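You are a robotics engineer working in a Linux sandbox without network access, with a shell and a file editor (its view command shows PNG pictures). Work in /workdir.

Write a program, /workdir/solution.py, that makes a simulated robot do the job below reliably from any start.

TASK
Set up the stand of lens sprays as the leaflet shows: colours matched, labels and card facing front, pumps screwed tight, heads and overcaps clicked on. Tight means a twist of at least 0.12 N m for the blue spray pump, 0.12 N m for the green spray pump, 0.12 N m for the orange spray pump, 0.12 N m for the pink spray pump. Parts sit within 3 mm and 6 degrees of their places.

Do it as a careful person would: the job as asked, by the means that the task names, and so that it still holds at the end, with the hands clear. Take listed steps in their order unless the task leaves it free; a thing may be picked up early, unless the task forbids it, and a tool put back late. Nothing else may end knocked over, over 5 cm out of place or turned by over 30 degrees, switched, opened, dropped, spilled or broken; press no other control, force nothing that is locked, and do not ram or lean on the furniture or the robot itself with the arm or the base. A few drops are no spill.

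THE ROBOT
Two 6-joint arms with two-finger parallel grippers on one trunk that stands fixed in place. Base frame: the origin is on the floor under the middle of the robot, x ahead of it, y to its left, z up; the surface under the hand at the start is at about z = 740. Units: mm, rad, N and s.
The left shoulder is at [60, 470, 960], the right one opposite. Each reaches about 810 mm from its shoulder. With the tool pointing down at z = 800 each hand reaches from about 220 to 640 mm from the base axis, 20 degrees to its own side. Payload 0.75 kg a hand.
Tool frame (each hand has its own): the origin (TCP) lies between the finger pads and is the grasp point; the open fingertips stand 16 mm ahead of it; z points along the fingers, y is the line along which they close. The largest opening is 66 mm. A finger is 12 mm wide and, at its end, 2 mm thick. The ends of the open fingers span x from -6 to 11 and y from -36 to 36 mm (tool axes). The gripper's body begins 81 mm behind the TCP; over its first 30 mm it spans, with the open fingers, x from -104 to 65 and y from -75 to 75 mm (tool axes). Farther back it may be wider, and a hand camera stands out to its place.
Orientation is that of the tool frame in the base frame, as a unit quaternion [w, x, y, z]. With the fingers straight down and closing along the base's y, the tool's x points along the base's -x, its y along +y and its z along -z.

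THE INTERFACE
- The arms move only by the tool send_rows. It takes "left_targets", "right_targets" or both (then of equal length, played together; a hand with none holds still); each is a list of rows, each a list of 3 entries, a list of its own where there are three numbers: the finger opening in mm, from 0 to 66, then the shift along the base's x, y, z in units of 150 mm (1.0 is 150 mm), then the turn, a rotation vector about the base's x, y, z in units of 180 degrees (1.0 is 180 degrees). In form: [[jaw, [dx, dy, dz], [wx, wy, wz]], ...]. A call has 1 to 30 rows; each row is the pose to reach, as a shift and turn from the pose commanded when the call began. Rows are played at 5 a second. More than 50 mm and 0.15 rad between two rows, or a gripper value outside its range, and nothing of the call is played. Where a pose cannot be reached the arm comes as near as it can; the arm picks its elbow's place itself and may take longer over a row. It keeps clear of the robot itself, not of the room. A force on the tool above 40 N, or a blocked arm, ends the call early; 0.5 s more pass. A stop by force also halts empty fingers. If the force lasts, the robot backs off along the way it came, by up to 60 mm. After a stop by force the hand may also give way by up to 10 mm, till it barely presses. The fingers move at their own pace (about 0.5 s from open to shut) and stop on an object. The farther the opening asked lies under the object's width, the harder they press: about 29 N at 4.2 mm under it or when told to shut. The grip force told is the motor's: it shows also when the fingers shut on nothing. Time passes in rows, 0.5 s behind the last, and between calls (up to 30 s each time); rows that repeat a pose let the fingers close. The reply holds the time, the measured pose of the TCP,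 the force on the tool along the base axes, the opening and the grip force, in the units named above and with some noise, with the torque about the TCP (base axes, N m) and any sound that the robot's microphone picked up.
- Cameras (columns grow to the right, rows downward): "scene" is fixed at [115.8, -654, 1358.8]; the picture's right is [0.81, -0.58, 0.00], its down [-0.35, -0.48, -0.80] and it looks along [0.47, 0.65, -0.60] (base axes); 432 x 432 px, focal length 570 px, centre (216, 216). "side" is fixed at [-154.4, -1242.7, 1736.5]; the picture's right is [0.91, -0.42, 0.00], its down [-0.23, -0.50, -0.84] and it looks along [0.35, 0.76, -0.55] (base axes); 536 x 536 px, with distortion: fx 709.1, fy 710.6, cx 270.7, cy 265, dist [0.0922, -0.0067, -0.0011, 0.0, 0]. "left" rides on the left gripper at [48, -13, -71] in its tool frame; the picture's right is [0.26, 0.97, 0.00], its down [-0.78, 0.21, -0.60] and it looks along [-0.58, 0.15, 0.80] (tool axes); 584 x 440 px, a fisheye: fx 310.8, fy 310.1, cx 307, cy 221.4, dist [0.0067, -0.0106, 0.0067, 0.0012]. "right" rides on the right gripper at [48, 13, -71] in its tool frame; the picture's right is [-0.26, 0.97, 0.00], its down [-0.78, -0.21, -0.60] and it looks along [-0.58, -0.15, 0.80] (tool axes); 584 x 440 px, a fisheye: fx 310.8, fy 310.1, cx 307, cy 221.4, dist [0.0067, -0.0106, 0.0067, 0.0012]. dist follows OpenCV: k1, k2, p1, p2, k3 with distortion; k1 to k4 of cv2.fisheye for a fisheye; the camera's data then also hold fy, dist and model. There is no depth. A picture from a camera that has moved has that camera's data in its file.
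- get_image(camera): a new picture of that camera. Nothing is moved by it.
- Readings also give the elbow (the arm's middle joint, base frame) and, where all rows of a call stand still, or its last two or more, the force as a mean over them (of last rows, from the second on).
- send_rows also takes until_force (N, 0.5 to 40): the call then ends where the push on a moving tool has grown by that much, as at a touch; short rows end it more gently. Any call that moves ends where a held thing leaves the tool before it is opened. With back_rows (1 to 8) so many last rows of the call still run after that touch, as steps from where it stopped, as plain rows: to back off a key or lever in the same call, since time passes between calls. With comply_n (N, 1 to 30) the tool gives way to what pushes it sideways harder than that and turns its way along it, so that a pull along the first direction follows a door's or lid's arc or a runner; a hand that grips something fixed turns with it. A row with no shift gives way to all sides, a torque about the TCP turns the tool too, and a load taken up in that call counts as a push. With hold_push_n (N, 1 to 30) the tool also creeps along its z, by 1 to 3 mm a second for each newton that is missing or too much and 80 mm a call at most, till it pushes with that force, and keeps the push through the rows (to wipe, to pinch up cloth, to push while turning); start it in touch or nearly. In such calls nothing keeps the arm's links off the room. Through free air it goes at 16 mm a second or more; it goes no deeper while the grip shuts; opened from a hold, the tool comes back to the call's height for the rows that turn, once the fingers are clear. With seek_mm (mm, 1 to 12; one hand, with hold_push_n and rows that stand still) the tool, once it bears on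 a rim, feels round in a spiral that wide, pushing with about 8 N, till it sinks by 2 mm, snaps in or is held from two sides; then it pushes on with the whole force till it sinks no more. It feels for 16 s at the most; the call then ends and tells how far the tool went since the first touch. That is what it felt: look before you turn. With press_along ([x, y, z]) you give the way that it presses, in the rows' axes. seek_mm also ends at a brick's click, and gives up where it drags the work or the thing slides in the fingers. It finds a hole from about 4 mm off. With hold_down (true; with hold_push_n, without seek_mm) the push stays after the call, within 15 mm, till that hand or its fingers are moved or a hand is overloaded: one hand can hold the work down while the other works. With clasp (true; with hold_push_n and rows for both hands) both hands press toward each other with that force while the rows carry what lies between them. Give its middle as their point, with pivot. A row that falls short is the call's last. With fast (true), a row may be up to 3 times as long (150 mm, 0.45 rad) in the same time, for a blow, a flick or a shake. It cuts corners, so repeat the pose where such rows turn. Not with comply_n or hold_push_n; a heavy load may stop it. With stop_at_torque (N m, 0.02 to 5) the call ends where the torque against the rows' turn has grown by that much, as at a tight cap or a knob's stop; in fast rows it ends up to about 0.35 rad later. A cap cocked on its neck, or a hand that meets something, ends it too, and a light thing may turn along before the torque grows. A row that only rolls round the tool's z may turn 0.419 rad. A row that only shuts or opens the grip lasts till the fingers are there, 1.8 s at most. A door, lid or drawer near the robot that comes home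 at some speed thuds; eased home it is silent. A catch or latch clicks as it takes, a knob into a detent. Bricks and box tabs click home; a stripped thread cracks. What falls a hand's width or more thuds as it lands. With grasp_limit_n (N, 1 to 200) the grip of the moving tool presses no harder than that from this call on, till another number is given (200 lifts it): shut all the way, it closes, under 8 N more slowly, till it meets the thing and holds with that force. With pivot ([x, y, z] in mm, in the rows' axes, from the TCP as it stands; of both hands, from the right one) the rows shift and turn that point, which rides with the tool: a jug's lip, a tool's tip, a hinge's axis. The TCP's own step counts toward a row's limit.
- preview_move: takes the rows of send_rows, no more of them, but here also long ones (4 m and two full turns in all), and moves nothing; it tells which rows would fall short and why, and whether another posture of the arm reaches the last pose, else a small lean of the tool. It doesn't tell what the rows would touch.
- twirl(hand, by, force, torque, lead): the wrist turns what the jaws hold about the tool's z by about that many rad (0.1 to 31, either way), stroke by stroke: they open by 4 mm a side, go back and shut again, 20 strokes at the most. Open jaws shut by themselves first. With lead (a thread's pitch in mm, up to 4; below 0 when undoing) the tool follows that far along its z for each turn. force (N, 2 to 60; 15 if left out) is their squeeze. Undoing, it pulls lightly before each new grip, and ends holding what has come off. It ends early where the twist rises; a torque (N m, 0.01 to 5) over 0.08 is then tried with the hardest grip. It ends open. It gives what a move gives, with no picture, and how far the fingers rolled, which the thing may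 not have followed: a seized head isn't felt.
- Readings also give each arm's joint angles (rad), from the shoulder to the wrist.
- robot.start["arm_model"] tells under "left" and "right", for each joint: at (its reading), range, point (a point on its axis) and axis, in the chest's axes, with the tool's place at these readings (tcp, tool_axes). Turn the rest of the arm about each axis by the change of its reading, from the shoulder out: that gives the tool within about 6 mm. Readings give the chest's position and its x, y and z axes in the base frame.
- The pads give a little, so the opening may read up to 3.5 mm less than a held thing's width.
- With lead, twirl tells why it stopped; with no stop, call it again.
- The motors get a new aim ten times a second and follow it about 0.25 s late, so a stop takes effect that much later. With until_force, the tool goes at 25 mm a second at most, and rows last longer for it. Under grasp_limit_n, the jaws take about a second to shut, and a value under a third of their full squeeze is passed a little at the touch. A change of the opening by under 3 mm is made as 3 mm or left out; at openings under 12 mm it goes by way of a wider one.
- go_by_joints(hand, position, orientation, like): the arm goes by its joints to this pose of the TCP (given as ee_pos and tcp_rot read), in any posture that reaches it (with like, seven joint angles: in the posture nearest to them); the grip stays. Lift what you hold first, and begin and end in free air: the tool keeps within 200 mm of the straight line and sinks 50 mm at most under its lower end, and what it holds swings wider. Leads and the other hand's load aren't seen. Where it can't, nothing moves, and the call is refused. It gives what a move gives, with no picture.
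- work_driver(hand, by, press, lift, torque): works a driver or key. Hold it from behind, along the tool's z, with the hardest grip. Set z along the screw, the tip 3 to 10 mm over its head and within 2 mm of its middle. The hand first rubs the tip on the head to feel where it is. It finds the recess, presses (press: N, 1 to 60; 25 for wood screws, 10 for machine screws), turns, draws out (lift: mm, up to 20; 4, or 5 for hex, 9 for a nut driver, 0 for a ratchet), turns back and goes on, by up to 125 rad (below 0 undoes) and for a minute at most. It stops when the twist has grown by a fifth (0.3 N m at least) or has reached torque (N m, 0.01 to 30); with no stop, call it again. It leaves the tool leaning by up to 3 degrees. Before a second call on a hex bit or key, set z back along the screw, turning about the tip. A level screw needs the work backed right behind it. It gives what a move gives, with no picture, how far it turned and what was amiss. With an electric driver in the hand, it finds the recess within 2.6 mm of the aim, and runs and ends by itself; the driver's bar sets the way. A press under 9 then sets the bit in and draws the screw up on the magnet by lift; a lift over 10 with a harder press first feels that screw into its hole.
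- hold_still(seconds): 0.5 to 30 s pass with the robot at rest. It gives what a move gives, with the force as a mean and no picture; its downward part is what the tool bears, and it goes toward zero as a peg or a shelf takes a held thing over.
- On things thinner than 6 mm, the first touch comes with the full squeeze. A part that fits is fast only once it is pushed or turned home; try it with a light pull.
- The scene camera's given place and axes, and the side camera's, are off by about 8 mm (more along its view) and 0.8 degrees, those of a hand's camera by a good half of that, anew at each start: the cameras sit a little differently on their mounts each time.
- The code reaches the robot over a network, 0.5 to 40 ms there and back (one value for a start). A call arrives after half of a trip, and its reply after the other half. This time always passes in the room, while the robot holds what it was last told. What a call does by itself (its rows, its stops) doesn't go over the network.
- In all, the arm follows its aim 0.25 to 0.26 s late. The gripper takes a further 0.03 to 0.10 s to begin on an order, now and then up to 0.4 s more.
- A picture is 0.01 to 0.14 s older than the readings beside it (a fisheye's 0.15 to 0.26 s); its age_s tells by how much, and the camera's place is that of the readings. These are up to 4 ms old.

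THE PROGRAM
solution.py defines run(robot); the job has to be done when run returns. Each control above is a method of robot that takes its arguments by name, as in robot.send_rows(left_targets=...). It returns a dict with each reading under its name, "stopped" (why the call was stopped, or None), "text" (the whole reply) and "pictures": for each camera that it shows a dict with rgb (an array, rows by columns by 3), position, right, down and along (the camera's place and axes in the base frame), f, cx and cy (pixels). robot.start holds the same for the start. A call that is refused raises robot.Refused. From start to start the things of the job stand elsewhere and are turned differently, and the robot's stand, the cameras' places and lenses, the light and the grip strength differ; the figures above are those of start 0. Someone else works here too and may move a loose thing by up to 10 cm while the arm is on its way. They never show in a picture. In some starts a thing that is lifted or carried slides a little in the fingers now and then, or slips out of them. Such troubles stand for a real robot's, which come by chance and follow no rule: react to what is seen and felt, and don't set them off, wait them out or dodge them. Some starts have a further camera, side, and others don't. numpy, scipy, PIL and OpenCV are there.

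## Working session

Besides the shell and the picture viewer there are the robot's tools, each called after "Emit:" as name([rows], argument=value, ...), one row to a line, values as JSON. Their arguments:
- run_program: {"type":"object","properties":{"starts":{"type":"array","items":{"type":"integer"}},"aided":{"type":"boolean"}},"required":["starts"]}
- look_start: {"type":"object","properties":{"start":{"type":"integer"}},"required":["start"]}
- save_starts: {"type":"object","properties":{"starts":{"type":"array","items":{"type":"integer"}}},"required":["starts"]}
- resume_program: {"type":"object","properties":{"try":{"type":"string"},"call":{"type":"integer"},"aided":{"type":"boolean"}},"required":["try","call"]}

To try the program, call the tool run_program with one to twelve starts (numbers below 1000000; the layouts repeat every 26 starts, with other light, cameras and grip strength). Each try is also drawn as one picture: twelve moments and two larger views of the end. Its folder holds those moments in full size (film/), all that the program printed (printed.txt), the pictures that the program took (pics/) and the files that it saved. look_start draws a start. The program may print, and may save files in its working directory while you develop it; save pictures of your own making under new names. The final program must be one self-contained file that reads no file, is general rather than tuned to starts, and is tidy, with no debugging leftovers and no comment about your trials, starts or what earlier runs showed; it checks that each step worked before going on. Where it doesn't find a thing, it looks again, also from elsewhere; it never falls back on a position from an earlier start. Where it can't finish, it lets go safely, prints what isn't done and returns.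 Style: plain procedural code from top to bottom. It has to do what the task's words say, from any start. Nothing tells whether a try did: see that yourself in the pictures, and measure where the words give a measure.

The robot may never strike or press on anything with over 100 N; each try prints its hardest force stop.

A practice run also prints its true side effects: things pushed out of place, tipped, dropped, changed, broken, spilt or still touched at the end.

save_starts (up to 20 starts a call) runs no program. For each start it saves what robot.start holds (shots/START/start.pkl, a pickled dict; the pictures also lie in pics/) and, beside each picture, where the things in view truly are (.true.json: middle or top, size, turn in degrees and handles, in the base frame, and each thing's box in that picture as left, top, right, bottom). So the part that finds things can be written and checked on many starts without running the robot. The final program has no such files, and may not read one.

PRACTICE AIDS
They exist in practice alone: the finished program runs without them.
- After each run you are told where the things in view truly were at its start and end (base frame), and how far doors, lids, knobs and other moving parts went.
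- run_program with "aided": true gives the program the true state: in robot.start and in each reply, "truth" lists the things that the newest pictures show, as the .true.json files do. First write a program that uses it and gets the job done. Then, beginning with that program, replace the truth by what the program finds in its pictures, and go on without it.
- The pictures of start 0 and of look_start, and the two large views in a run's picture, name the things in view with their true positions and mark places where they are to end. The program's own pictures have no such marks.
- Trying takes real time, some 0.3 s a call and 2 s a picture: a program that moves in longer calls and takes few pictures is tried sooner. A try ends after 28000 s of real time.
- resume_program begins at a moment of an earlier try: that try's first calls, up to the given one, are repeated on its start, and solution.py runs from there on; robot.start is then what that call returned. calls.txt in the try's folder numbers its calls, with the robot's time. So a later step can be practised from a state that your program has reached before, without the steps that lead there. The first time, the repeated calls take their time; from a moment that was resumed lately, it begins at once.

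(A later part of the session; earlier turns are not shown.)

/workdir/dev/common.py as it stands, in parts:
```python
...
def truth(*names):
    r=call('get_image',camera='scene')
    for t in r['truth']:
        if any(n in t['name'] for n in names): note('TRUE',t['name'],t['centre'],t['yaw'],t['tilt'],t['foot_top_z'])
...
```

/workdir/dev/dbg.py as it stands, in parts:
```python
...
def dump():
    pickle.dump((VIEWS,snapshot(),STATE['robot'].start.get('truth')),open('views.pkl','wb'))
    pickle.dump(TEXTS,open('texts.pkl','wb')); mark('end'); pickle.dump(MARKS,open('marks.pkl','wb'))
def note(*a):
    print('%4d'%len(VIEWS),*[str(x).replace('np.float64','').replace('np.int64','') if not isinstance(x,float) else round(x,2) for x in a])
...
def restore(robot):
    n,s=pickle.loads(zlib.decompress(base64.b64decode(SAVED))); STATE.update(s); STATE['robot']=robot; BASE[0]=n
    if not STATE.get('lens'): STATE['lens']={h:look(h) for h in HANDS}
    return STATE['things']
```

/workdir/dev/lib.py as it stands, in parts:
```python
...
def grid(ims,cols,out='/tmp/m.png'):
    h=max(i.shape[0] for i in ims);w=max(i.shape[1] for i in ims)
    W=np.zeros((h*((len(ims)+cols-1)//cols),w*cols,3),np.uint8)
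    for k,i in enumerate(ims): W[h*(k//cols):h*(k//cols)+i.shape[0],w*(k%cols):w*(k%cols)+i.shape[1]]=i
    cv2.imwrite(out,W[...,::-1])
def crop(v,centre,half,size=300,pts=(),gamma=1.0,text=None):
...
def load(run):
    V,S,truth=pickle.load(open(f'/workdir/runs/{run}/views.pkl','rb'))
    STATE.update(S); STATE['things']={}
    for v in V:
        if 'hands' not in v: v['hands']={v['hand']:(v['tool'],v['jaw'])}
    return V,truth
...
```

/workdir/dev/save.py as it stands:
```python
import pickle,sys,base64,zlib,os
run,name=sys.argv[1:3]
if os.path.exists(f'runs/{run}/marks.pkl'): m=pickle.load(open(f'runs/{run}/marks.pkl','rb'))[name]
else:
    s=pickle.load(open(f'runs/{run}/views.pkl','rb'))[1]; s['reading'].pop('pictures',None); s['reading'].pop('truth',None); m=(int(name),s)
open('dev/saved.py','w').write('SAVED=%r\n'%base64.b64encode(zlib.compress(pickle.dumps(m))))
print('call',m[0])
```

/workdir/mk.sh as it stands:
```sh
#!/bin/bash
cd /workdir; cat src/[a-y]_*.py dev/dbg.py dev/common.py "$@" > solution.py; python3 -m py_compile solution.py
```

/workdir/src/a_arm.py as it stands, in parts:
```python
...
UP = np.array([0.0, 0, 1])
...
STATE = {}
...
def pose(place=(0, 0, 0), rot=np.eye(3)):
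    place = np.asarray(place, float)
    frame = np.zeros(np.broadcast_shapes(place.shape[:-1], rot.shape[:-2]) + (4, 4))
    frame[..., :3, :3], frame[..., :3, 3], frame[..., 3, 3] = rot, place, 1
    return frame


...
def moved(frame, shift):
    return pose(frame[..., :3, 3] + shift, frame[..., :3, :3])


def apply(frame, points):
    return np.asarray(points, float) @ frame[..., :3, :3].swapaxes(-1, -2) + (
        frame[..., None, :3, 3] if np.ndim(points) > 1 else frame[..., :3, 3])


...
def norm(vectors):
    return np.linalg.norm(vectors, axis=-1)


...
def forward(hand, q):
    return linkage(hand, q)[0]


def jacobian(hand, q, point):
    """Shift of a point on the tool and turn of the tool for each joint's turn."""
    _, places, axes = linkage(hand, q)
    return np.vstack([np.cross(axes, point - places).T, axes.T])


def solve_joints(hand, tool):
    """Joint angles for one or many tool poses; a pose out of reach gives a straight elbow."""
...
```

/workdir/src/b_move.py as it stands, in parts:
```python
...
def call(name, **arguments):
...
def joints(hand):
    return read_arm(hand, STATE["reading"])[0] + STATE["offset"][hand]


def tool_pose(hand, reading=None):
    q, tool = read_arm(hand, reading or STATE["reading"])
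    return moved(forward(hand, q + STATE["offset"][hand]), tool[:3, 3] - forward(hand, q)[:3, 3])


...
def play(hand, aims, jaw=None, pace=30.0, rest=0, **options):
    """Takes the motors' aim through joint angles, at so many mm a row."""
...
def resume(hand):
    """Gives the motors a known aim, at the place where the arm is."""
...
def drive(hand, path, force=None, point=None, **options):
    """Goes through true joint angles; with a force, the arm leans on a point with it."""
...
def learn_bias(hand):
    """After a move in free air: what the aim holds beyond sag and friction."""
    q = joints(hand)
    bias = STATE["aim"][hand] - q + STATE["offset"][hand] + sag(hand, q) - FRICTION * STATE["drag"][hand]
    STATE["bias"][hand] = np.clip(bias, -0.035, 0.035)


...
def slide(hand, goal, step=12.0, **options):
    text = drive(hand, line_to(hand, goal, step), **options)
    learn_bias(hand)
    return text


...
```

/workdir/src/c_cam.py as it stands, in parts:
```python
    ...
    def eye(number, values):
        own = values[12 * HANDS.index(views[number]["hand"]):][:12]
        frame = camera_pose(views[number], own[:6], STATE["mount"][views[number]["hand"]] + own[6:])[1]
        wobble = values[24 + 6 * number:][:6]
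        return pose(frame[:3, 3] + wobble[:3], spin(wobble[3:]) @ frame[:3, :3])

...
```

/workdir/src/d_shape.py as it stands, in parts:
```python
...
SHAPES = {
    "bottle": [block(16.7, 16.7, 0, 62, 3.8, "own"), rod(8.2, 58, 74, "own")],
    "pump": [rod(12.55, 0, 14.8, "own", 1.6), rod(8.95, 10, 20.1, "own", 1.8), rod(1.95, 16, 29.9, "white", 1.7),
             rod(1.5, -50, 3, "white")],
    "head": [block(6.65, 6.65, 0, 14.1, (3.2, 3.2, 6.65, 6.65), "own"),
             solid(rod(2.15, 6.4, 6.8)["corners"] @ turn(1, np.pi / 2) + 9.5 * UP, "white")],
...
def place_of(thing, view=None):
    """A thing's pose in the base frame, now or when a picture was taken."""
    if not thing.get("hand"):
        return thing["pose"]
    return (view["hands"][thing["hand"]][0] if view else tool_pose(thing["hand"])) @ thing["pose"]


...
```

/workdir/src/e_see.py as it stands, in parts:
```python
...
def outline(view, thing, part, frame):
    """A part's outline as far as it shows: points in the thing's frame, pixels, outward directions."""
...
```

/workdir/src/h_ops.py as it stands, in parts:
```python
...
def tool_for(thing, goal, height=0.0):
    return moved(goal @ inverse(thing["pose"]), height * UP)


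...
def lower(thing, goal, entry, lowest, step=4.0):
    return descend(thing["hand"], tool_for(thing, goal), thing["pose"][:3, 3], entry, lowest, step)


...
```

Emit:
resume_program(try="010_start2", call=464, aided=true)

```text
start 2: the program ran to its end; ended at 670 s after 79 calls; force stops 0; side effects: none; picture: runs/012_start2/film.png
truly, at the start (base frame, mm): blue atomiser bottle middle [365.0, 283.0, 786.0], turned 0.0 degrees; green atomiser bottle middle [292.0, 37.0, 786.0], turned -28.0 degrees; orange atomiser bottle middle [311.0, 121.0, 786.0], turned 6.0 degrees; pink atomiser bottle middle [482.0, 304.0, 786.0], turned 22.0 degrees; header card middle [590.0, 180.0, 835.0], turned -90.0 degrees; blue spray pump middle [588.0, -115.0, 795.0], turned -90.0 degrees; blue spray head middle [443.0, -235.0, 756.0], turned -90.0 degrees; blue overcap middle [383.0, -170.0, 762.0], turned -90.0 degrees; green spray pump middle [588.0, -235.0, 795.0], turned -90.0 degrees; green spray head middle [503.0, -235.0, 756.0], turned -90.0 degrees; green overcap middle [337.0, -186.0, 760.0], turned 117.0 degrees; orange spray pump middle [588.0, -55.0, 795.0], turned -90.0 degrees; orange spray head middle [458.0, -179.0, 756.0], turned 2.0 degrees; orange overcap middle [383.0, -235.0, 762.0], turned -90.0 degrees; pink spray pump middle [588.0, -175.0, 795.0], turned -90.0 degrees; pink spray head middle [503.0, -170.0, 756.0], turned -90.0 degrees
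truly, at the end (base frame, mm): blue atomiser bottle middle [365.0, 283.0, 786.0], turned 0.0 degrees; green atomiser bottle middle [292.0, 37.0, 786.0], turned -28.0 degrees; orange atomiser bottle middle [460.0, -11.0, 796.0], turned -90.0 degrees; pink atomiser bottle middle [482.0, 304.0, 786.0], turned 22.0 degrees; header card middle [588.0, 180.0, 835.0], turned -90.0 degrees; blue spray pump middle [588.0, -115.0, 795.0], turned -90.0 degrees; blue spray head middle [443.0, -235.0, 756.0], turned -90.0 degrees; blue overcap middle [383.0, -170.0, 762.0], turned -90.0 degrees; green spray pump middle [588.0, -235.0, 795.0], turned -90.0 degrees; green spray head middle [503.0, -235.0, 756.0], turned -90.0 degrees; green overcap middle [336.0, -187.0, 760.0], turned -152.0 degrees; orange spray pump middle [460.0, -11.0, 811.0], turned -41.0 degrees; orange spray head middle [336.0, 25.0, 756.0], turned -121.0 degrees; orange overcap middle [460.0, -11.0, 850.0], turned 15.0 degrees; pink spray pump middle [588.0, -175.0, 795.0], turned -90.0 degrees; pink spray head middle [503.0, -170.0, 756.0], turned -90.0 degrees
-0.23] [-0.24, 0.0, 16.28]
   7    press [ 0.07  0.1  -0.32] [-1.36, -2.41, 19.99]
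   7    press [ 0.26  0.1  -0.83] [2.96, 5.28, 25.56]
   7    press [ 0.06 -0.   -1.33] [2.36, 3.4, 25.26]
   7    press [ -7.05  -2.68 -15.23] [-1.08, 2.77, 27.02]
   7 TRUE orange spray head [449.0, -13.0, 852.0] -93.0 41 [841.0, 864.0]
   7   SAID heard: thud
   8 rest fit orange head 0.12 [ 0.03  0.31 -0.53] [-0.    0.   -0.05] [1.61 0.46 1.27]
   8 rest fit orange pump 0.43 [ 0.85  0.73 -0.32] [ 0.  0. -0.] [0.85 0.38 0.76]
   8 rel [-8.38 -1.99 12.89]
   8 TRUE orange spray head [336.0, 25.0, 756.0] -121.0 0 [749.0, 763.0]
MARK cap 508
   8 plan ([('right', (22), [([-90.0, 60.0], '', 0.3), ([15.0, 60.0], '', 0.0)])], (0))
   9 rest fit orange cap 0.69 [ 0.1  -1.08 -0.37] [-0. -0.  0.] [0.37 0.69 0.66]
  10 rest fit orange cap 0.67 [-0.14 -0.11  0.04] [-0. -0.  0.] [0.26 0.45 0.41]
  10    down [-0.25 -0.08  4.52] -5.0 [0.3, 1.0, 4.1]
  10    down [-0.55 -0.18  0.31] 0.0 [0.4, 0.5, 2.6]
  10 width 21.1 32.9
  11 held fit orange cap 0.56 [-0.57 -0.05 -0.77] [-0.54 -0.53  0.15] [0.22 0.13 0.38 0.71 1.53 1.  ] [-0. -0.  0.]
  13 held fit orange cap 0.45 [0.48 0.3  0.05] [ 0.19  1.61 -0.29] [0.19 0.11 0.32 0.7  1.22 0.98] [-0.05  0.02 -0.05]
  13 rest fit orange pump 0.32 [-0.38  0.1   0.97] [ 0. -0.  0.] [0.79 0.27 0.84]
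MARK cap_over 524
  13 TRUE orange overcap [459.0, -12.0, 881.0] 15.0 1 [867.0, 895.0]
  13    down [ 1.   -0.84 29.93] -5.0 [0.2, 0.4, 3.1]
  13    down [-0.32 -1.49 24.9 ] 0.0 [1.6, 0.7, 1.8]
  13    down [-1.87 -0.79 21.78] -3.12 [-5.0, -7.4, 1.1]
  13    down [-0.64 -0.02 18.69] -2.21 [-1.8, -3.1, 2.3]
  13    down [ 0.54  0.66 16.4 ] -0.5 [0.8, 1.6, 2.6]
  13    down [ 0.46  0.64 13.5 ] 0.6 [0.7, 0.8, 3.8]
  13    down [0.47 0.79 9.6 ] 0.0 [0.7, 0.7, 2.9]
  13    down [-0.17  0.59  5.29] 0.0 [-0.5, 0.6, 3.2]
  13    down [-0.29 -0.25  0.27] 0.0 [-1.5, -3.1, 3.0]
  13    down [ 0.7   0.59 -0.02] 3.71 [-3.2, -4.2, 6.0]
  13 TRUE orange overcap [459.0, -10.0, 851.0] 14.0 1 [837.0, 865.0]
  13    press [ 0.49  0.4  -0.29] [-2.99, -3.65, 9.8]
  13   SAID heard: snap
  13    press [ 0.59 -0.2  -1.5 ] [0.79, 2.56, 15.64]
  13 TRUE orange overcap [459.0, -11.0, 850.0] 15.0 0 [836.0, 863.0]
  14 rest fit orange cap 0.51 [-0.08 -0.44 -0.27] [-0. -0.  0.] [1.06 0.39 0.8 ]
  14 rest fit orange pump 0.16 [-1.6   0.53 -0.54] [-0. -0. -0.] [1.01 0.44 1.2 ]
  14 rel [ 2.84 -0.61 13.75]
  14 TRUE orange overcap [460.0, -11.0, 850.0] 15.0 0 [836.0, 863.0]
MARK end 543
```

```bash
cd /workdir && head -c -2300 runs/012_start2/printed.txt | cut -c1-150
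```

```text
MARK head 468
   2 plan ([('right', (13.8), [([107.0, 55.0], '', 1.1), ([15.0, 55.0], '', 0.0)])], (0))
   3 rest fit orange head 0.66 [ 0.75 -0.31 -1.07] [ 0.   -0.   -0.59] [0.4  0.98 0.93]
   4 rest fit orange head 0.66 [-0.25  0.41 -0.37] [ 0.   -0.    0.01] [0.27 0.66 0.57]
   4    down [ 0.94 -1.02  4.24] -5.0 [-5.5, -3.0, 3.6]
   4    down [ 0.97 -0.11  2.95] -3.05 [-3.1, -2.7, 3.2]
   4    down [ 0.71  0.77 -0.27] 0.0 [-6.8, -2.7, 3.4]
   4    down [ 1.25  0.45 -0.58] -0.31 [-0.3, 0.1, 1.5]
   4 width 12.4 33.6
   5 held fit orange head 0.67 [-0.04  0.12  0.05] [ 0.31 -1.63 -0.69] [0.36 0.18 0.65 1.03 0.88 1.78] [-0.01 -0.   -0.  ]
   7 held fit orange head 0.67 [-0.18 -0.17  0.16] [ 0.19  0.72 -0.14] [0.32 0.15 0.59 0.8  0.65 1.43] [-0.04 -0.06 -0.08]
   7 rest fit orange pump 0.35 [-0.83 -0.02  0.22] [0. 0. 0.] [0.69 0.27 0.61]
MARK head_over 489
   7 TRUE orange spray head [457.0, -14.0, 863.0] -90.0 1 [856.0, 870.0]
   7    down [-0.05 -2.01  8.61] -5.0 [0.0, 1.5, 3.2]
   7    down [-0.41 -1.25  5.09] 0.0 [-1.2, -1.1, 1.5]
   7    down [0.01 0.23 5.74] 0.65 [0.1, -0.1, 3.4]
   7    down [-0.01  1.09  3.95] 1.36 [0.0, 0.8, 3.3]
   7    down [0.77 1.53 3.67] 3.58 [-0.2, 0.7, 4.9]
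   7 TRUE orange spray head [458.0, -10.0, 858.0] -89.0 1 [851.0, 866.0]
   7    press [-0.32  0.   -0.22] [-3.44, -4.93, 9.8]
   7    press [-0.03  0.2  -0.23] [-2.18, -1.72, 13.78]
   7    press [ 0.07  0.2  -0.23] [-0.24, 0.0, 16.28]
   7    press [ 0.07  0.1  -0.32] [-1.36, -2.41, 19.99]
   7    press [ 0.26  0.1  -0.83] [2.96, 5.28, 25.56]
   7    press [ 0.06 -0.   -1.33] [2.36, 3.4, 25.26]
   7    pr
```

```bash
cd /workdir && python3 dev/save.py 012_start2 head_over
cat > dev/e8.py <<'E'
def run(robot):
  try:
    th=restore(robot); h='right'; t=th['head','orange']
    slide(h,moved(tool_pose(h),30*UP),pace=8,rest=1)
    for j,st,n in ((0,.0007,5),(1,.004,8),(2,.003,7),(3,.002,6),(4,.002,6)):
        out=[]; p0=tool_pose(h)[:3,3]; q0=joints(h); J=jacobian(h,q0,p0)[:3]; a=0; off=[]
        for s in [1]*n+[-1]*n+[1]*3:
            a+=s*st; play(h,[STATE['aim'][h]+s*st*np.eye(6)[j]]); d=tool_pose(h)[:3,3]-p0
            m=d@J[:,j]/(J[:,j]@J[:,j]); out.append('%.0f:%.1f'%(a*1000,m*1000)); off.append(norm(d-m*J[:,j]))
        p1=tool_pose(h)[:3,3]; call('hold_still',seconds=2)
        print(j,'lever %.0f'%norm(J[:,j]),*out,'off %.1f'%max(off),'creep',tool_pose(h)[:3,3]-p1)
  finally: dump()
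E
./mk.sh dev/saved.py dev/e8.py
cat > /tmp/a.py <<'E'
exec(open('dev/lib.py').read())
V,tr=load('012_start2'); ims=[]
for i in (5,6):
    v=V[i]; th=STATE['things']=V[7]['things']; t=th['head','orange']; u=th['pump','orange']
    t.update(V[6]['things']['head','orange'])
    pts=[(outline(v,x,p,place_of(x,v))[1],(0,255,255)) for x in (t,u,th['bottle','orange']) for p in SHAPES[x['kind']]]
    ims.append(crop(v,(290,130),150,700,pts,.7))
grid(ims,2)
E
python3 /tmp/a.py
```

```text
call 489
```

Emit:
resume_program(try="012_start2", call=489)

```text
start 2: the program ran to its end; ended at 680 s after 85 calls; force stops 0; side effects: sp head orange is still touched; picture: runs/013_start2/film.png
truly, at the start (base frame, mm): blue atomiser bottle middle [365.0, 283.0, 786.0], turned 0.0 degrees; green atomiser bottle middle [292.0, 37.0, 786.0], turned -28.0 degrees; orange atomiser bottle middle [311.0, 121.0, 786.0], turned 6.0 degrees; pink atomiser bottle middle [482.0, 304.0, 786.0], turned 22.0 degrees; header card middle [590.0, 180.0, 835.0], turned -90.0 degrees; blue spray pump middle [588.0, -115.0, 795.0], turned -90.0 degrees; blue spray head middle [443.0, -235.0, 756.0], turned -90.0 degrees; blue overcap middle [383.0, -170.0, 762.0], turned -90.0 degrees; green spray pump middle [588.0, -235.0, 795.0], turned -90.0 degrees; green spray head middle [503.0, -235.0, 756.0], turned -90.0 degrees; green overcap middle [337.0, -186.0, 760.0], turned 117.0 degrees; orange spray pump middle [588.0, -55.0, 795.0], turned -90.0 degrees; orange spray head middle [458.0, -179.0, 756.0], turned 2.0 degrees; orange overcap middle [383.0, -235.0, 762.0], turned -90.0 degrees; pink spray pump middle [588.0, -175.0, 795.0], turned -90.0 degrees;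 pink spray head middle [503.0, -170.0, 756.0], turned -90.0 degrees
truly, at the end (base frame, mm): blue atomiser bottle middle [365.0, 283.0, 786.0], turned 0.0 degrees; green atomiser bottle middle [292.0, 37.0, 786.0], turned -28.0 degrees; orange atomiser bottle middle [459.0, -12.0, 796.0], turned -91.0 degrees; pink atomiser bottle middle [482.0, 304.0, 786.0], turned 22.0 degrees; header card middle [588.0, 180.0, 835.0], turned -90.0 degrees; blue spray pump middle [588.0, -115.0, 795.0], turned -90.0 degrees; blue spray head middle [443.0, -235.0, 756.0], turned -90.0 degrees; blue overcap middle [383.0, -170.0, 762.0], turned -90.0 degrees; green spray pump middle [588.0, -235.0, 795.0], turned -90.0 degrees; green spray head middle [503.0, -235.0, 756.0], turned -90.0 degrees; green overcap middle [336.0, -187.0, 760.0], turned -152.0 degrees; orange spray pump middle [459.0, -12.0, 811.0], turned -42.0 degrees; orange spray head middle [454.0, -13.0, 886.0], turned -90.0 degrees; orange overcap middle [383.0, -235.0, 762.0], turned -90.0 degrees; pink spray pump middle [588.0, -175.0, 795.0], turned -90.0 degrees; pink spray head middle [503.0, -170.0, 756.0], turned -90.0 degrees
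0 lever 606 1:0.0 1:0.0 2:0.0 3:-0.0 4:0.9 3:0.5 2:0.5 1:0.5 1:0.5 -0:0.6 1:0.6 1:0.6 2:0.6 off 2.9 creep [0. 0. 0.]
1 lever 604 4:-0.2 8:-0.3 12:0.0 16:0.0 20:-0.1 24:0.1 28:-0.1 32:1.6 28:1.7 24:-1.0 20:-0.9 16:-0.9 12:-0.3 8:-0.9 4:-0.7 0:-0.3 4:-0.3 8:-1.2 12:-1.6 off 1.3 creep [0. 0. 0.]
2 lever 449 3:-0.2 6:0.9 9:4.6 12:15.5 15:15.5 18:15.8 21:18.8 18:18.8 15:16.3 12:14.6 9:9.7 6:8.7 3:6.3 0:2.5 3:2.2 6:2.7 9:9.1 off 1.5 creep [0.  0.1 0. ]
3 lever 151 2:0.0 4:-0.2 6:-0.7 8:-0.7 10:14.0 12:13.6 10:13.6 8:12.6 6:11.4 4:11.9 2:3.8 0:3.1 2:3.1 4:1.7 6:1.7 off 1.2 creep [0. 0. 0.]
4 lever 199 2:-0.0 4:-0.0 6:-0.0 8:1.7 10:1.7 12:2.3 10:2.3 8:2.3 6:2.3 4:2.3 2:-3.5 0:-11.4 2:-11.8 4:-3.7 6:2.1 off 1.5 creep [-0.   -0.    0.01]
MARK end 574
```

View /tmp/m.png

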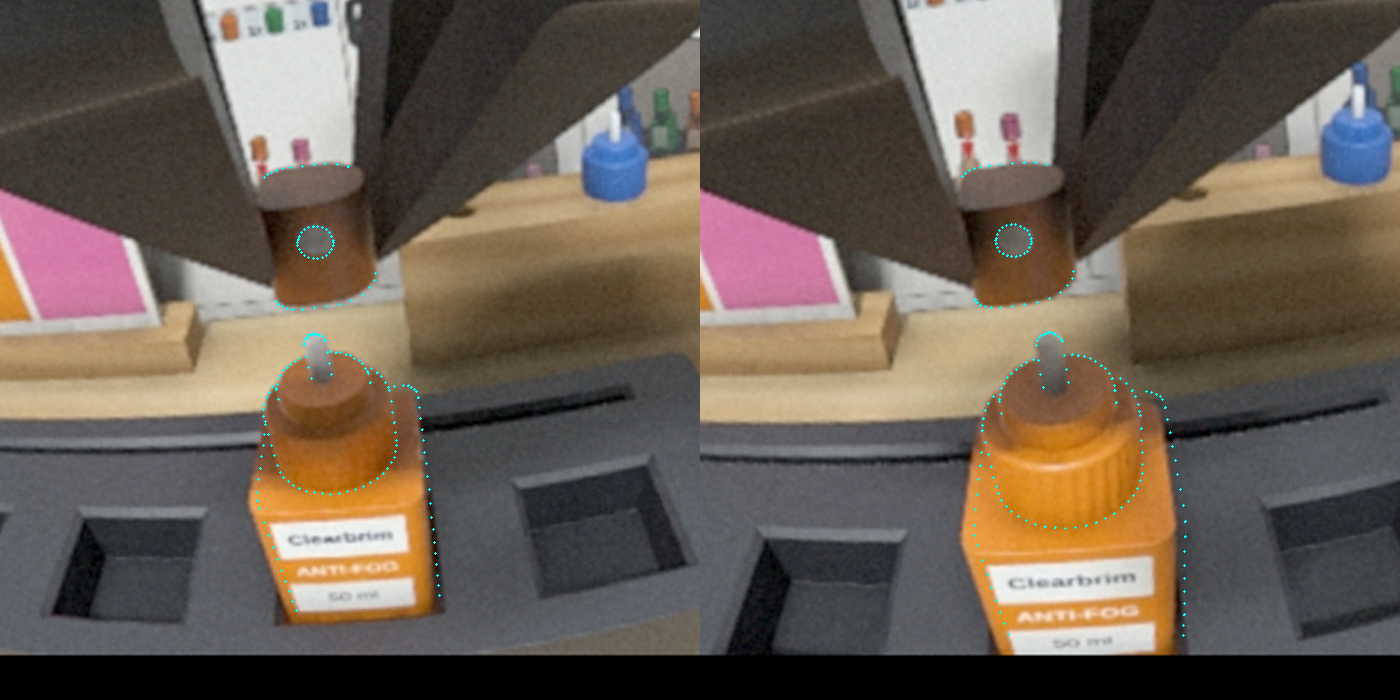

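```bash
cd /workdir && cat > /tmp/a.py <<'E'
import pickle,numpy as np,re
np.set_printoptions(precision=1,suppress=True,linewidth=170)
T=pickle.load(open('runs/013_start2/texts.pkl','rb'))
def get(t,k): return np.array(eval(re.search(k+r': (\[.*?\])',t).group(1)))
q0=get(T[0][1],'right_joint angles'); p0=get(T[0][1],'right_ee_pos'); print(q0*1000)
rows=[]
for i,(n,t) in enumerate(T):
    rows.append('%2d%s %s %s'%(i,n[0],((get(t,'right_joint angles')-q0)*1000)[[0,1,3,4,5,6]].round().astype(int),get(t,'right_ee_pos')-p0))
k=(len(rows)+1)//2
for a,b in zip(rows[:k],rows[k:]+['']): print(a.ljust(60),b)
E
python3 /tmp/a.py
```

```text
[ 977.  665.    0. 1220. -503.  871. 1004.]
 0s [0 0 0 0 0 0] [0. 0. 0.]                                 43s [ 2  2  3  4 10 -6] [-2.2 -1.6 -2.3]
 1s [0 0 0 0 0 0] [0.  0.  0.1]                              44s [ 2  2  3 -3 10  0] [-1.4 -2.  -1.4]
 2s [0 0 0 0 0 0] [0.  0.  0.2]                              45s [ 2  2 -4 -3 14  0] [-0.6 -1.2  0.5]
 3s [0 0 0 0 0 0] [0.  0.  0.2]                              46s [ 2  2 -5  4 10 -2] [-1.3  0.1  0.5]
 4s [ 0  0 -2  0  2  0] [0.1 0.1 1.1]                        47s [ 2  2 -5  4  9  0] [-0.8  0.7  1.3]
 5s [ 2  0 -2  0  2  0] [-0.3  0.5  1.1]                     48s [  2   2 -10   4  12  -2] [-0.3  1.   3. ]
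 6s [ 2  0 -4  0  2  0] [0.1 0.6 1.7]                        49s [  2   2 -10   4  12  -2] [-0.3  1.1  3.1]
 7s [ 2  0 -4  0  2  0] [0.1 0.6 1.7]                        50s [ 2  2 -9  2  9  0] [-0.3  1.2  2.8]
 8s [ 2  0 -4  0  2  0] [0.1 0.6 1.7]                        51s [ 2  2 -2  0  5  3] [-1.   0.3  0.1]
 9s [ 2  0 -4  0  2  0] [0.1 0.6 1.7]                        52h [ 2  2 -2  0  5  3] [-1.   0.4  0.1]
10s [ 2 -2 -4  0  2  0] [0.1 0.7 2.8]                        53s [ 2  2 -2  0  5  3] [-1.   0.4  0.1]
11s [ 2 -2 -4  0  2  0] [0.1 0.7 2.8]                        54s [2 2 0 0 5 3] [-1.   0.2  0. ]
12s [ 2 -2 -4  0  2  0] [0.1 0.7 2.8]                        55s [2 2 0 0 5 3] [-0.9  0.2  0. ]
13s [ 2 -2 -4  0  2  0] [0.1 0.7 2.8]                        56s [2 2 0 0 5 3] [-0.9  0.2  0. ]
14h [ 2 -2 -4  0  2  0] [0.1 0.7 2.8]                        57s [ 2  2 -2 14  9  0] [-3.1  0.1 -1.1]
15s [ 2 -2 -4  0  2  0] [0.1 0.7 2.9]                        58s [ 2  2 -2 16  9 -2] [-3.1  0.2 -0.9]
16s [ 2 -2 -4 -1  2  5] [0.2 0.7 3. ]                        59s [ 2  2 -2 16  9 -2] [-3.1  0.2 -0.9]
17s [ 2 -2 -4  2  3 -4] [-0.2  0.7  2.8]                     60s [ 2  2 -2 16 10 -2] [-3.   0.1 -0.8]
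18s [ 2 -2 -4  2  3 -2] [-0.2  0.7  2.8]                     61s [ 2  2 -2 14  9 -2] [-2.8  0.3 -0.6]
19s [ 2 -2 -4  0  3  1] [0.  0.6 2.9]                        62s [ 2  2 -2 14  7 -2] [-2.7  0.6 -0.7]
20s [ 2 -2 -4 -1  9  3] [0.2 0.  2.8]                        63s [ 2  2 -2  4  7 -2] [-1.7  0.2 -0.1]
21s [ 2 -2 -4 -3  7  3] [0.2 0.3 2.9]                        64s [ 2  2 -2  4  7 -2] [-1.6  0.1 -0.1]
22s [ 2  0 -4 -1  3  0] [0.  0.9 1.8]                        65s [ 2  2 -2  4  7 -2] [-1.6  0.1 -0.1]
23s [ 2  2 -7  0  9 -2] [-0.1  0.7  1.8]                     66s [ 2  2 -2  4 10 -2] [-1.6 -0.6 -0.2]
24s [  2   2 -12   0  14  -2] [0.3 0.7 3.4]                  67s [ 2  2 -2  4 12 -2] [-1.6 -0.6 -0.2]
25s [  2   2 -10   0   7  -2] [0.4 1.5 3.3]                  68h [ 2  2 -2  4 12 -2] [-1.6 -0.6 -0.2]
26s [  2   2 -10   0   7  -2] [0.4 1.5 3.3]                  69s [ 2  2 -2  4 10 -2] [-1.6 -0.6 -0.2]
27s [  2   2 -10   0  10   0] [0.1 1.  3. ]                  70s [ 2  2 -2  4 10 -2] [-1.6 -0.6 -0.2]
28s [  2   2 -12   0  10  -2] [0.3 1.4 3.3]                  71s [ 2  2 -2  4 10 -2] [-1.6 -0.6 -0.2]
29s [  2   2 -10   2   5  -4] [0.5 2.  3.1]                  72s [ 2  2 -2  4 12 -2] [-1.7 -0.9 -0.3]
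30s [  2   2 -10   4   9  -4] [0.2 1.6 2.9]                  73s [ 2  2 -2  4 12 -2] [-1.7 -0.9 -0.3]
31s [  2   2 -10   4   9  -4] [0.2 1.6 2.9]                  74s [ 2  2 -2  4 12 -2] [-1.7 -1.  -0.4]
32s [  2   2 -10  -1   7  -2] [0.9 1.7 3.4]                  75s [ 2  2 -2  4 12 -2] [-1.7 -1.  -0.4]
33s [  2   2 -10  -3   7   1] [1.  1.3 3.7]                  76s [ 2  2 -2  4 12 -2] [-1.7 -1.  -0.4]
34h [  2   2 -10  -3   7   1] [1.  1.3 3.7]                  77s [ 2  2 -2  4 12 -2] [-1.7 -1.  -0.4]
35s [  2   2 -10  -5   7   5] [1.  1.3 3.8]                  78s [ 2  2 -2  4 12 -2] [-1.7 -1.  -0.4]
36s [  2   2 -10   4   7  -4] [-0.1  1.9  3.3]               79s [ 2  2 -7  4 17 -2] [-1.  -0.5  1.3]
37s [ 2  2 -7  4  7 -4] [-0.5  1.1  1.9]                     80s [ 2  2 -7 11 10 -6] [-1.4  1.2  1.6]
38s [2 2 5 2 3 1] [-2.  -0.8 -2.4]                           81s [ 2  2 -7 11 10 -6] [-1.4  1.3  1.6]
39s [2 2 5 2 3 1] [-2.  -0.8 -2.4]                           82s [ 2  2 -4 11  9 -2] [-2.2  0.4 -0.3]
40s [2 2 5 2 3 1] [-2.  -0.9 -2.5]                           83s [2 2 0 9 9 0] [-2.4 -0.5 -1.2]
41s [ 2  2  5  0 12  1] [-2.3 -2.6 -3. ]                     84h [2 0 0 9 9 0] [-2.4 -0.5 -1.2]
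42s [ 2  2  9  0  7 -2] [-2.3 -2.1 -3.3]                     
```

```bash
cd /workdir && cat > dev/e8.py <<'E'
def run(robot):
  try:
    th=restore(robot); h='right'; t=th['head','orange']
    slide(h,moved(tool_pose(h),30*UP),pace=8,rest=1)
    for dither in (0.04,0.1):
     for j,st,n in ((0,.001,5),(2,.003,7),(3,.002,6),(4,.002,6)):
        out=[]; p0=tool_pose(h)[:3,3]; q0=joints(h); J=jacobian(h,q0,p0)[:3]; a=0; off=[]
        for s in [1]*n+[-1]*n+[1]*3:
            a+=s*st; aim=STATE['aim'][h]+s*st*np.eye(6)[j]; play(h,[aim+dither*np.eye(6)[5],aim]); d=tool_pose(h)[:3,3]-p0
            m=d@J[:,j]/(J[:,j]@J[:,j]); out.append('%.0f:%.1f'%(a*1000,m*1000)); off.append(norm(d-m*J[:,j]))
        print(j,'lever %.0f'%norm(J[:,j]),*out,'off %.1f'%max(off))
  finally: dump()
E
./mk.sh dev/saved.py dev/e8.py
```

```text
(no output)
```

Emit:
resume_program(try="012_start2", call=489)

```text
start 2: the program ran to its end; ended at 723 s after 121 calls; force stops 0; side effects: sp head orange is still touched; picture: runs/014_start2/film.png
truly, at the start (base frame, mm): blue atomiser bottle middle [365.0, 283.0, 786.0], turned 0.0 degrees; green atomiser bottle middle [292.0, 37.0, 786.0], turned -28.0 degrees; orange atomiser bottle middle [311.0, 121.0, 786.0], turned 6.0 degrees; pink atomiser bottle middle [482.0, 304.0, 786.0], turned 22.0 degrees; header card middle [590.0, 180.0, 835.0], turned -90.0 degrees; blue spray pump middle [588.0, -115.0, 795.0], turned -90.0 degrees; blue spray head middle [443.0, -235.0, 756.0], turned -90.0 degrees; blue overcap middle [383.0, -170.0, 762.0], turned -90.0 degrees; green spray pump middle [588.0, -235.0, 795.0], turned -90.0 degrees; green spray head middle [503.0, -235.0, 756.0], turned -90.0 degrees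; green overcap middle [337.0, -186.0, 760.0], turned 117.0 degrees; orange spray pump middle [588.0, -55.0, 795.0], turned -90.0 degrees; orange spray head middle [458.0, -179.0, 756.0], turned 2.0 degrees; orange overcap middle [383.0, -235.0, 762.0], turned -90.0 degrees; pink spray pump middle [588.0, -175.0, 795.0], turned -90.0 degrees; pink spray head middle [503.0, -170.0, 756.0], turned -90.0 degrees
truly, at the end (base frame, mm): blue atomiser bottle middle [365.0, 283.0, 786.0], turned 0.0 degrees; green atomiser bottle middle [292.0, 37.0, 786.0], turned -28.0 degrees; orange atomiser bottle middle [459.0, -12.0, 796.0], turned -91.0 degrees; pink atomiser bottle middle [482.0, 304.0, 786.0], turned 22.0 degrees; header card middle [588.0, 180.0, 835.0], turned -90.0 degrees; blue spray pump middle [588.0, -115.0, 795.0], turned -90.0 degrees; blue spray head middle [443.0, -235.0, 756.0], turned -90.0 degrees; blue overcap middle [383.0, -170.0, 762.0], turned -90.0 degrees; green spray pump middle [588.0, -235.0, 795.0], turned -90.0 degrees; green spray head middle [503.0, -235.0, 756.0], turned -90.0 degrees; green overcap middle [336.0, -187.0, 760.0], turned -152.0 degrees; orange spray pump middle [459.0, -12.0, 811.0], turned -42.0 degrees; orange spray head middle [450.0, -15.0, 885.0], turned -93.0 degrees; orange overcap middle [383.0, -235.0, 762.0], turned -90.0 degrees; pink spray pump middle [588.0, -175.0, 795.0], turned -90.0 degrees; pink spray head middle [503.0, -170.0, 756.0], turned -90.0 degrees
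0 lever 606 1:-0.7 2:-0.5 3:0.7 4:2.2 5:3.6 4:3.5 3:3.5 2:3.7 1:3.8 0:3.4 1:2.9 2:3.3 3:3.1 off 5.3
2 lever 450 3:-0.2 6:-0.5 9:0.8 12:11.4 15:13.4 18:15.1 21:15.3 18:14.8 15:16.0 12:12.1 9:6.5 6:4.7 3:3.4 0:-0.5 3:-0.9 6:2.4 9:3.0 off 1.1
3 lever 153 2:-3.6 4:6.6 6:4.9 8:4.8 10:11.9 12:12.8 10:11.6 8:11.5 6:5.6 4:5.7 2:3.6 0:2.1 2:3.2 4:5.9 6:11.0 off 2.7
4 lever 200 2:4.4 4:5.6 6:5.2 8:6.6 10:6.0 12:14.4 10:9.6 8:9.8 6:8.3 4:2.8 2:-0.9 0:-7.6 2:-7.0 4:-1.7 6:-1.3 off 1.6
0 lever 604 1:-0.4 2:0.1 3:-0.2 4:0.6 5:3.2 4:4.0 3:3.9 2:3.5 1:3.3 0:3.1 1:1.5 2:2.1 3:2.3 off 1.4
2 lever 449 3:1.5 6:1.8 9:9.5 12:12.0 15:15.1 18:18.5 21:20.6 18:21.1 15:21.3 12:20.2 9:18.6 6:15.0 3:7.8 0:5.6 3:4.5 6:6.1 9:7.5 off 0.9
3 lever 153 2:3.5 4:8.3 6:9.5 8:10.8 10:15.3 12:18.5 10:16.2 8:15.0 6:10.4 4:3.4 2:0.5 0:-0.5 2:1.5 4:0.9 6:8.5 off 2.4
4 lever 199 2:1.0 4:2.7 6:8.1 8:9.9 10:10.1 12:16.5 10:16.8 8:14.0 6:9.2 4:6.3 2:6.9 0:0.8 2:-1.3 4:5.4 6:7.9 off 1.1
MARK end 610
```

```bash
cd /workdir && cat > dev/e8.py <<'E'
def byj(h,aim):
    tool=forward(h,aim)
    call("go_by_joints", hand=h, position=tool[:3, 3].tolist(), orientation=np.roll(Rotation.from_matrix(tool[:3, :3]).as_quat(), 1).tolist(), like=np.insert(aim, 2, 0).tolist()); STATE['aim'][h]=aim
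def run(robot):
  try:
    th=restore(robot); h='right'; t=th['head','orange']; e5=np.eye(6)[5]
    slide(h,moved(tool_pose(h),40*UP),pace=8,rest=1)
    for name,f in (('plain',lambda a:play(h,[a])),('joints',lambda a:byj(h,a)),('dith',lambda a:play(h,[a+.05*e5,a-.05*e5,a+.05*e5,a-.05*e5,a]))):
     for j,st,n in ((4,.0015,14),(2,.002,14)):
        out=[]; p0=tool_pose(h)[:3,3]; q0=joints(h); J=jacobian(h,q0,p0)[:3]; a=0; off=[]; c0=STATE['reading']['clock']; a0=STATE['aim'][h]
        for s in [1]*n:
            a+=s*st; f(STATE['aim'][h]+s*st*np.eye(6)[j]); d=tool_pose(h)[:3,3]-p0
            m=d@J[:,j]/(J[:,j]@J[:,j]); out.append('%.1f'%(m*1000)); off.append(norm(d-m*J[:,j]))
        print(name,j,*out,'off',np.round(off,1),'%.1f s'%((STATE['reading']['clock']-c0)/n)); f(a0)
  finally: dump()
E
./mk.sh dev/saved.py dev/e8.py
```

```text
(no output)
```

Emit:
resume_program(try="012_start2", call=489)

```text
start 2: the program ran to its end; ended at 700 s after 91 calls; force stops 0; side effects: sp head orange is still touched; picture: runs/015_start2/film.png
truly, at the start (base frame, mm): blue atomiser bottle middle [365.0, 283.0, 786.0], turned 0.0 degrees; green atomiser bottle middle [292.0, 37.0, 786.0], turned -28.0 degrees; orange atomiser bottle middle [311.0, 121.0, 786.0], turned 6.0 degrees; pink atomiser bottle middle [482.0, 304.0, 786.0], turned 22.0 degrees; header card middle [590.0, 180.0, 835.0], turned -90.0 degrees; blue spray pump middle [588.0, -115.0, 795.0], turned -90.0 degrees; blue spray head middle [443.0, -235.0, 756.0], turned -90.0 degrees; blue overcap middle [383.0, -170.0, 762.0], turned -90.0 degrees; green spray pump middle [588.0, -235.0, 795.0], turned -90.0 degrees; green spray head middle [503.0, -235.0, 756.0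], turned -90.0 degrees; green overcap middle [337.0, -186.0, 760.0], turned 117.0 degrees; orange spray pump middle [588.0, -55.0, 795.0], turned -90.0 degrees; orange spray head middle [458.0, -179.0, 756.0], turned 2.0 degrees; orange overcap middle [383.0, -235.0, 762.0], turned -90.0 degrees; pink spray pump middle [588.0, -175.0, 795.0], turned -90.0 degrees; pink spray head middle [503.0, -170.0, 756.0], turned -90.0 degrees
truly, at the end (base frame, mm): blue atomiser bottle middle [365.0, 283.0, 786.0], turned 0.0 degrees; green atomiser bottle middle [292.0, 37.0, 786.0], turned -28.0 degrees; orange atomiser bottle middle [459.0, -12.0, 796.0], turned -91.0 degrees; pink atomiser bottle middle [482.0, 304.0, 786.0], turned 22.0 degrees; header card middle [588.0, 180.0, 835.0], turned -90.0 degrees; blue spray pump middle [588.0, -115.0, 795.0], turned -90.0 degrees; blue spray head middle [443.0, -235.0, 756.0], turned -90.0 degrees; blue overcap middle [383.0, -170.0, 762.0], turned -90.0 degrees; green spray pump middle [588.0, -235.0, 795.0], turned -90.0 degrees; green spray head middle [503.0, -235.0, 756.0], turned -90.0 degrees; green overcap middle [336.0, -187.0, 760.0], turned -152.0 degrees; orange spray pump middle [459.0, -12.0, 811.0], turned -42.0 degrees; orange spray head middle [455.0, -13.0, 900.0], turned -90.0 degrees; orange overcap middle [383.0, -235.0, 762.0], turned -90.0 degrees; pink spray pump middle [588.0, -175.0, 795.0], turned -90.0 degrees; pink spray head middle [503.0, -170.0, 756.0], turned -90.0 degrees
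plain 4 0.6 -3.2 -0.6 -0.6 -0.6 -0.4 -0.4 -0.4 -0.1 0.1 5.2 5.4 10.4 10.4 off [0.1 1.3 1.4 1.4 1.4 4.4 4.4 4.4 4.4 4.6 3.7 3.6 4.1 4.1] 0.7 s
plain 2 -1.6 2.7 3.2 4.5 5.0 9.7 11.7 12.2 12.1 16.4 16.4 23.5 24.2 25.2 off [0.9 1.1 1.1 1.  1.  1.  2.2 1.9 1.8 1.5 1.7 1.9 1.2 1.3] 0.7 s
joints 4 -2.0 -1.6 -2.1 -2.1 -2.1 -2.1 -2.1 -0.9 -2.4 -2.4 -2.4 3.0 3.0 4.1 off [0.2 0.6 0.9 0.9 0.9 0.9 0.9 2.1 2.1 2.1 2.1 3.1 3.1 3.2] 0.7 s
joints 2 -0.2 -1.1 -2.1 2.0 2.0 6.4 9.5 9.3 10.8 10.8 15.2 20.9 23.0 23.0 off [0.5 1.  1.3 1.1 1.1 1.1 1.1 1.4 0.9 0.9 1.1 1.4 0.8 0.8] 0.7 s
dith 4 -4.4 -4.9 -5.8 -5.3 -2.7 -3.8 2.7 1.5 3.5 1.8 1.0 1.5 5.6 11.4 off [1.5 1.4 1.1 1.4 1.7 1.4 0.5 1.1 1.2 1.8 2.  1.6 1.2 0.5] 1.5 s
dith 2 -1.8 -0.1 5.1 6.2 6.6 6.7 8.4 10.8 12.3 15.4 16.8 16.4 24.7 25.1 off [0.1 0.6 0.5 0.1 0.3 0.2 0.3 0.9 0.5 0.8 0.7 0.1 0.7 0.6] 1.5 s
MARK end 580
```

```bash
cd /workdir && cat > dev/e9.py <<'E'
def run(robot):
  try:
    th=restore(robot); h='right'; t=th['head','orange']; u=th['pump','orange']
    slide(h,moved(tool_pose(h),14*UP),pace=8,rest=1)
    goal=pose(apply(u['pose'],25*UP)+(2,-.3,-1.3))
    for off in ((0,3,0),(3,0,0),(-2,-1,0),(0,-2,0),(1,1,0),(0,0,0)):
        g=moved(goal,off)
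        drive(h,solve_joints(h,np.array([tool_for(t,g,up) for up in (24,16,10)])),pace=4); learn_bias(h)
        lower(t,g,6,7,2.5)
        note('from',place_of(t)[:3,3]-goal[:3,3]); c=STATE['reading']['clock']
        r=call('send_rows',right_targets=[[0,[0,0,0],[0,0,0]]]*3,hold_push_n=8,seek_mm=4,press_along=[0,0,-1])
        note('to',place_of(t)[:3,3]-goal[:3,3],r['clock']-c,r[h+'_wrist_force']); truth('orange spray')
        if 'snap' in r['text']: break
        call('send_rows',right_targets=[[0,[0,0,k*.04],[0,0,0]] for k in range(1,6)]); resume(h); truth('orange spray h')
  finally: dump()
E
sed -i 's/^        note("   down", miss, lag.*$//' src/b_move.py; sed -i '/^        miss = apply(tool_pose(hand), spot) - apply(goal, spot)$/{n;/^$/d}' src/b_move.py; ./mk.sh dev/saved.py dev/e9.py; sed -n '/def descend/,/return miss/p' src/b_move.py
```

```text
def descend(hand, goal, spot, entry=0.0, lowest=0.0, step=4.0, within=0.45):
    """Lowers a spot of the tool along the plumb line through its goal, steering down to the entry.

    Returns the height over the goal at which it bears on something or stops, and the replies' text.
    """
    lag, waited, text = -5.0, 0, ""
    for _ in range(45):
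        miss = apply(tool_pose(hand), spot) - apply(goal, spot)
        guided = miss[2] < entry - 0.5
        gate = not guided and miss[2] < entry + 2 and norm(miss[:2]) > within and waited < 4
        if lag > 3.5 or "snap" in text or (miss[2] < lowest + 0.6 and not gate):
            break
        drop = 0 if gate else min(step, miss[2] - lowest, miss[2] - entry - 1 if miss[2] > entry + 2 else step)
        text += steer(hand, goal, spot, drop, 0 if guided or lag > 1.5 else 0.8)
        sunk = miss[2] - (apply(tool_pose(hand), spot) - apply(goal, spot))[2]
        lag, waited = 0.0 if sunk > 0.8 * drop > 0 and lag < 1 else lag + drop - sunk, waited + gate
    return miss[2], text
```

Emit:
resume_program(try="012_start2", call=489, aided=true)

```text
start 2: the program ran to its end; ended at 702 s after 37 calls; force stops 0; side effects: sp head orange is still touched; picture: runs/016_start2/film.png
truly, at the start (base frame, mm): blue atomiser bottle middle [365.0, 283.0, 786.0], turned 0.0 degrees; green atomiser bottle middle [292.0, 37.0, 786.0], turned -28.0 degrees; orange atomiser bottle middle [311.0, 121.0, 786.0], turned 6.0 degrees; pink atomiser bottle middle [482.0, 304.0, 786.0], turned 22.0 degrees; header card middle [590.0, 180.0, 835.0], turned -90.0 degrees; blue spray pump middle [588.0, -115.0, 795.0], turned -90.0 degrees; blue spray head middle [443.0, -235.0, 756.0], turned -90.0 degrees; blue overcap middle [383.0, -170.0, 762.0], turned -90.0 degrees; green spray pump middle [588.0, -235.0, 795.0], turned -90.0 degrees; green spray head middle [503.0, -235.0, 756.0], turned -90.0 degrees; green overcap middle [337.0, -186.0, 760.0], turned 117.0 degrees; orange spray pump middle [588.0, -55.0, 795.0], turned -90.0 degrees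; orange spray head middle [458.0, -179.0, 756.0], turned 2.0 degrees; orange overcap middle [383.0, -235.0, 762.0], turned -90.0 degrees; pink spray pump middle [588.0, -175.0, 795.0], turned -90.0 degrees; pink spray head middle [503.0, -170.0, 756.0], turned -90.0 degrees
truly, at the end (base frame, mm): blue atomiser bottle middle [365.0, 283.0, 786.0], turned 0.0 degrees; green atomiser bottle middle [292.0, 37.0, 786.0], turned -28.0 degrees; orange atomiser bottle middle [459.0, -12.0, 796.0], turned -90.0 degrees; pink atomiser bottle middle [482.0, 304.0, 786.0], turned 22.0 degrees; header card middle [588.0, 180.0, 835.0], turned -90.0 degrees; blue spray pump middle [588.0, -115.0, 795.0], turned -90.0 degrees; blue spray head middle [443.0, -235.0, 756.0], turned -90.0 degrees; blue overcap middle [383.0, -170.0, 762.0], turned -90.0 degrees; green spray pump middle [588.0, -235.0, 795.0], turned -90.0 degrees; green spray head middle [503.0, -235.0, 756.0], turned -90.0 degrees; green overcap middle [336.0, -187.0, 760.0], turned -152.0 degrees; orange spray pump middle [459.0, -12.0, 811.0], turned -41.0 degrees; orange spray head middle [460.0, -12.0, 853.0], turned -89.0 degrees; orange overcap middle [383.0, -235.0, 762.0], turned -90.0 degrees; pink spray pump middle [588.0, -175.0, 795.0], turned -90.0 degrees; pink spray head middle [503.0, -170.0, 756.0], turned -90.0 degrees
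   0 from [-0.66  4.15  5.15]
   0   SAID the right tool went since the first touch: [0.4, 5.1, 0.2]
   0 to [ 1.52 11.15  5.79] 17.3 [-1.1, 0.5, 12.7]
   0 TRUE orange spray pump [460.0, -9.0, 812.0] -40.0 4 [771.0, 853.0]
   0 TRUE orange spray head [460.0, -1.0, 859.0] -88.0 1 [852.0, 866.0]
   0 TRUE orange spray head [459.0, -8.0, 861.0] -88.0 2 [853.0, 868.0]
   0 from [ 3.15 -0.43  5.42]
   0   SAID the right tool went since the first touch: [-1.1, -3.6, 0.2]
   0 to [ 3.77 -1.48  5.37] 17.3 [3.0, 9.8, 10.2]
   0 TRUE orange spray pump [459.0, -13.0, 812.0] -41.0 2 [771.0, 852.0]
   0 TRUE orange spray head [462.0, -14.0, 859.0] -89.0 2 [851.0, 866.0]
   0 TRUE orange spray head [465.0, -32.0, 858.0] -90.0 3 [851.0, 866.0]
   0 from [-1.68 -0.81  7.03]
   0   SAID the right tool went since the first touch: [-1.5, 1.0, -5.2]
   0 to [-1.73  1.    0.32] 17.6 [-2.9, -4.3, 10.9]
   0 TRUE orange spray pump [458.0, -11.0, 812.0] -41.0 2 [771.0, 852.0]
   0 TRUE orange spray head [457.0, -11.0, 854.0] -91.0 2 [847.0, 861.0]
   0 TRUE orange spray head [453.0, -16.0, 855.0] -91.0 1 [848.0, 862.0]
   0 from [-0.16 -2.83  5.1 ]
   0   SAID the right tool went since the first touch: [0.1, -1.5, -1.0] | heard: snap | stopped in row 3 (right hand): it sank and bears again, or is held from two sides; the commanded pose is now the measured o
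   0 to [ 1.39 -0.35 -0.84] 6.6 [0.5, 1.1, 3.8]
   0 TRUE orange spray pump [459.0, -12.0, 811.0] -41.0 1 [771.0, 852.0]
   0 TRUE orange spray head [460.0, -12.0, 853.0] -89.0 2 [845.0, 860.0]
MARK end 526
```

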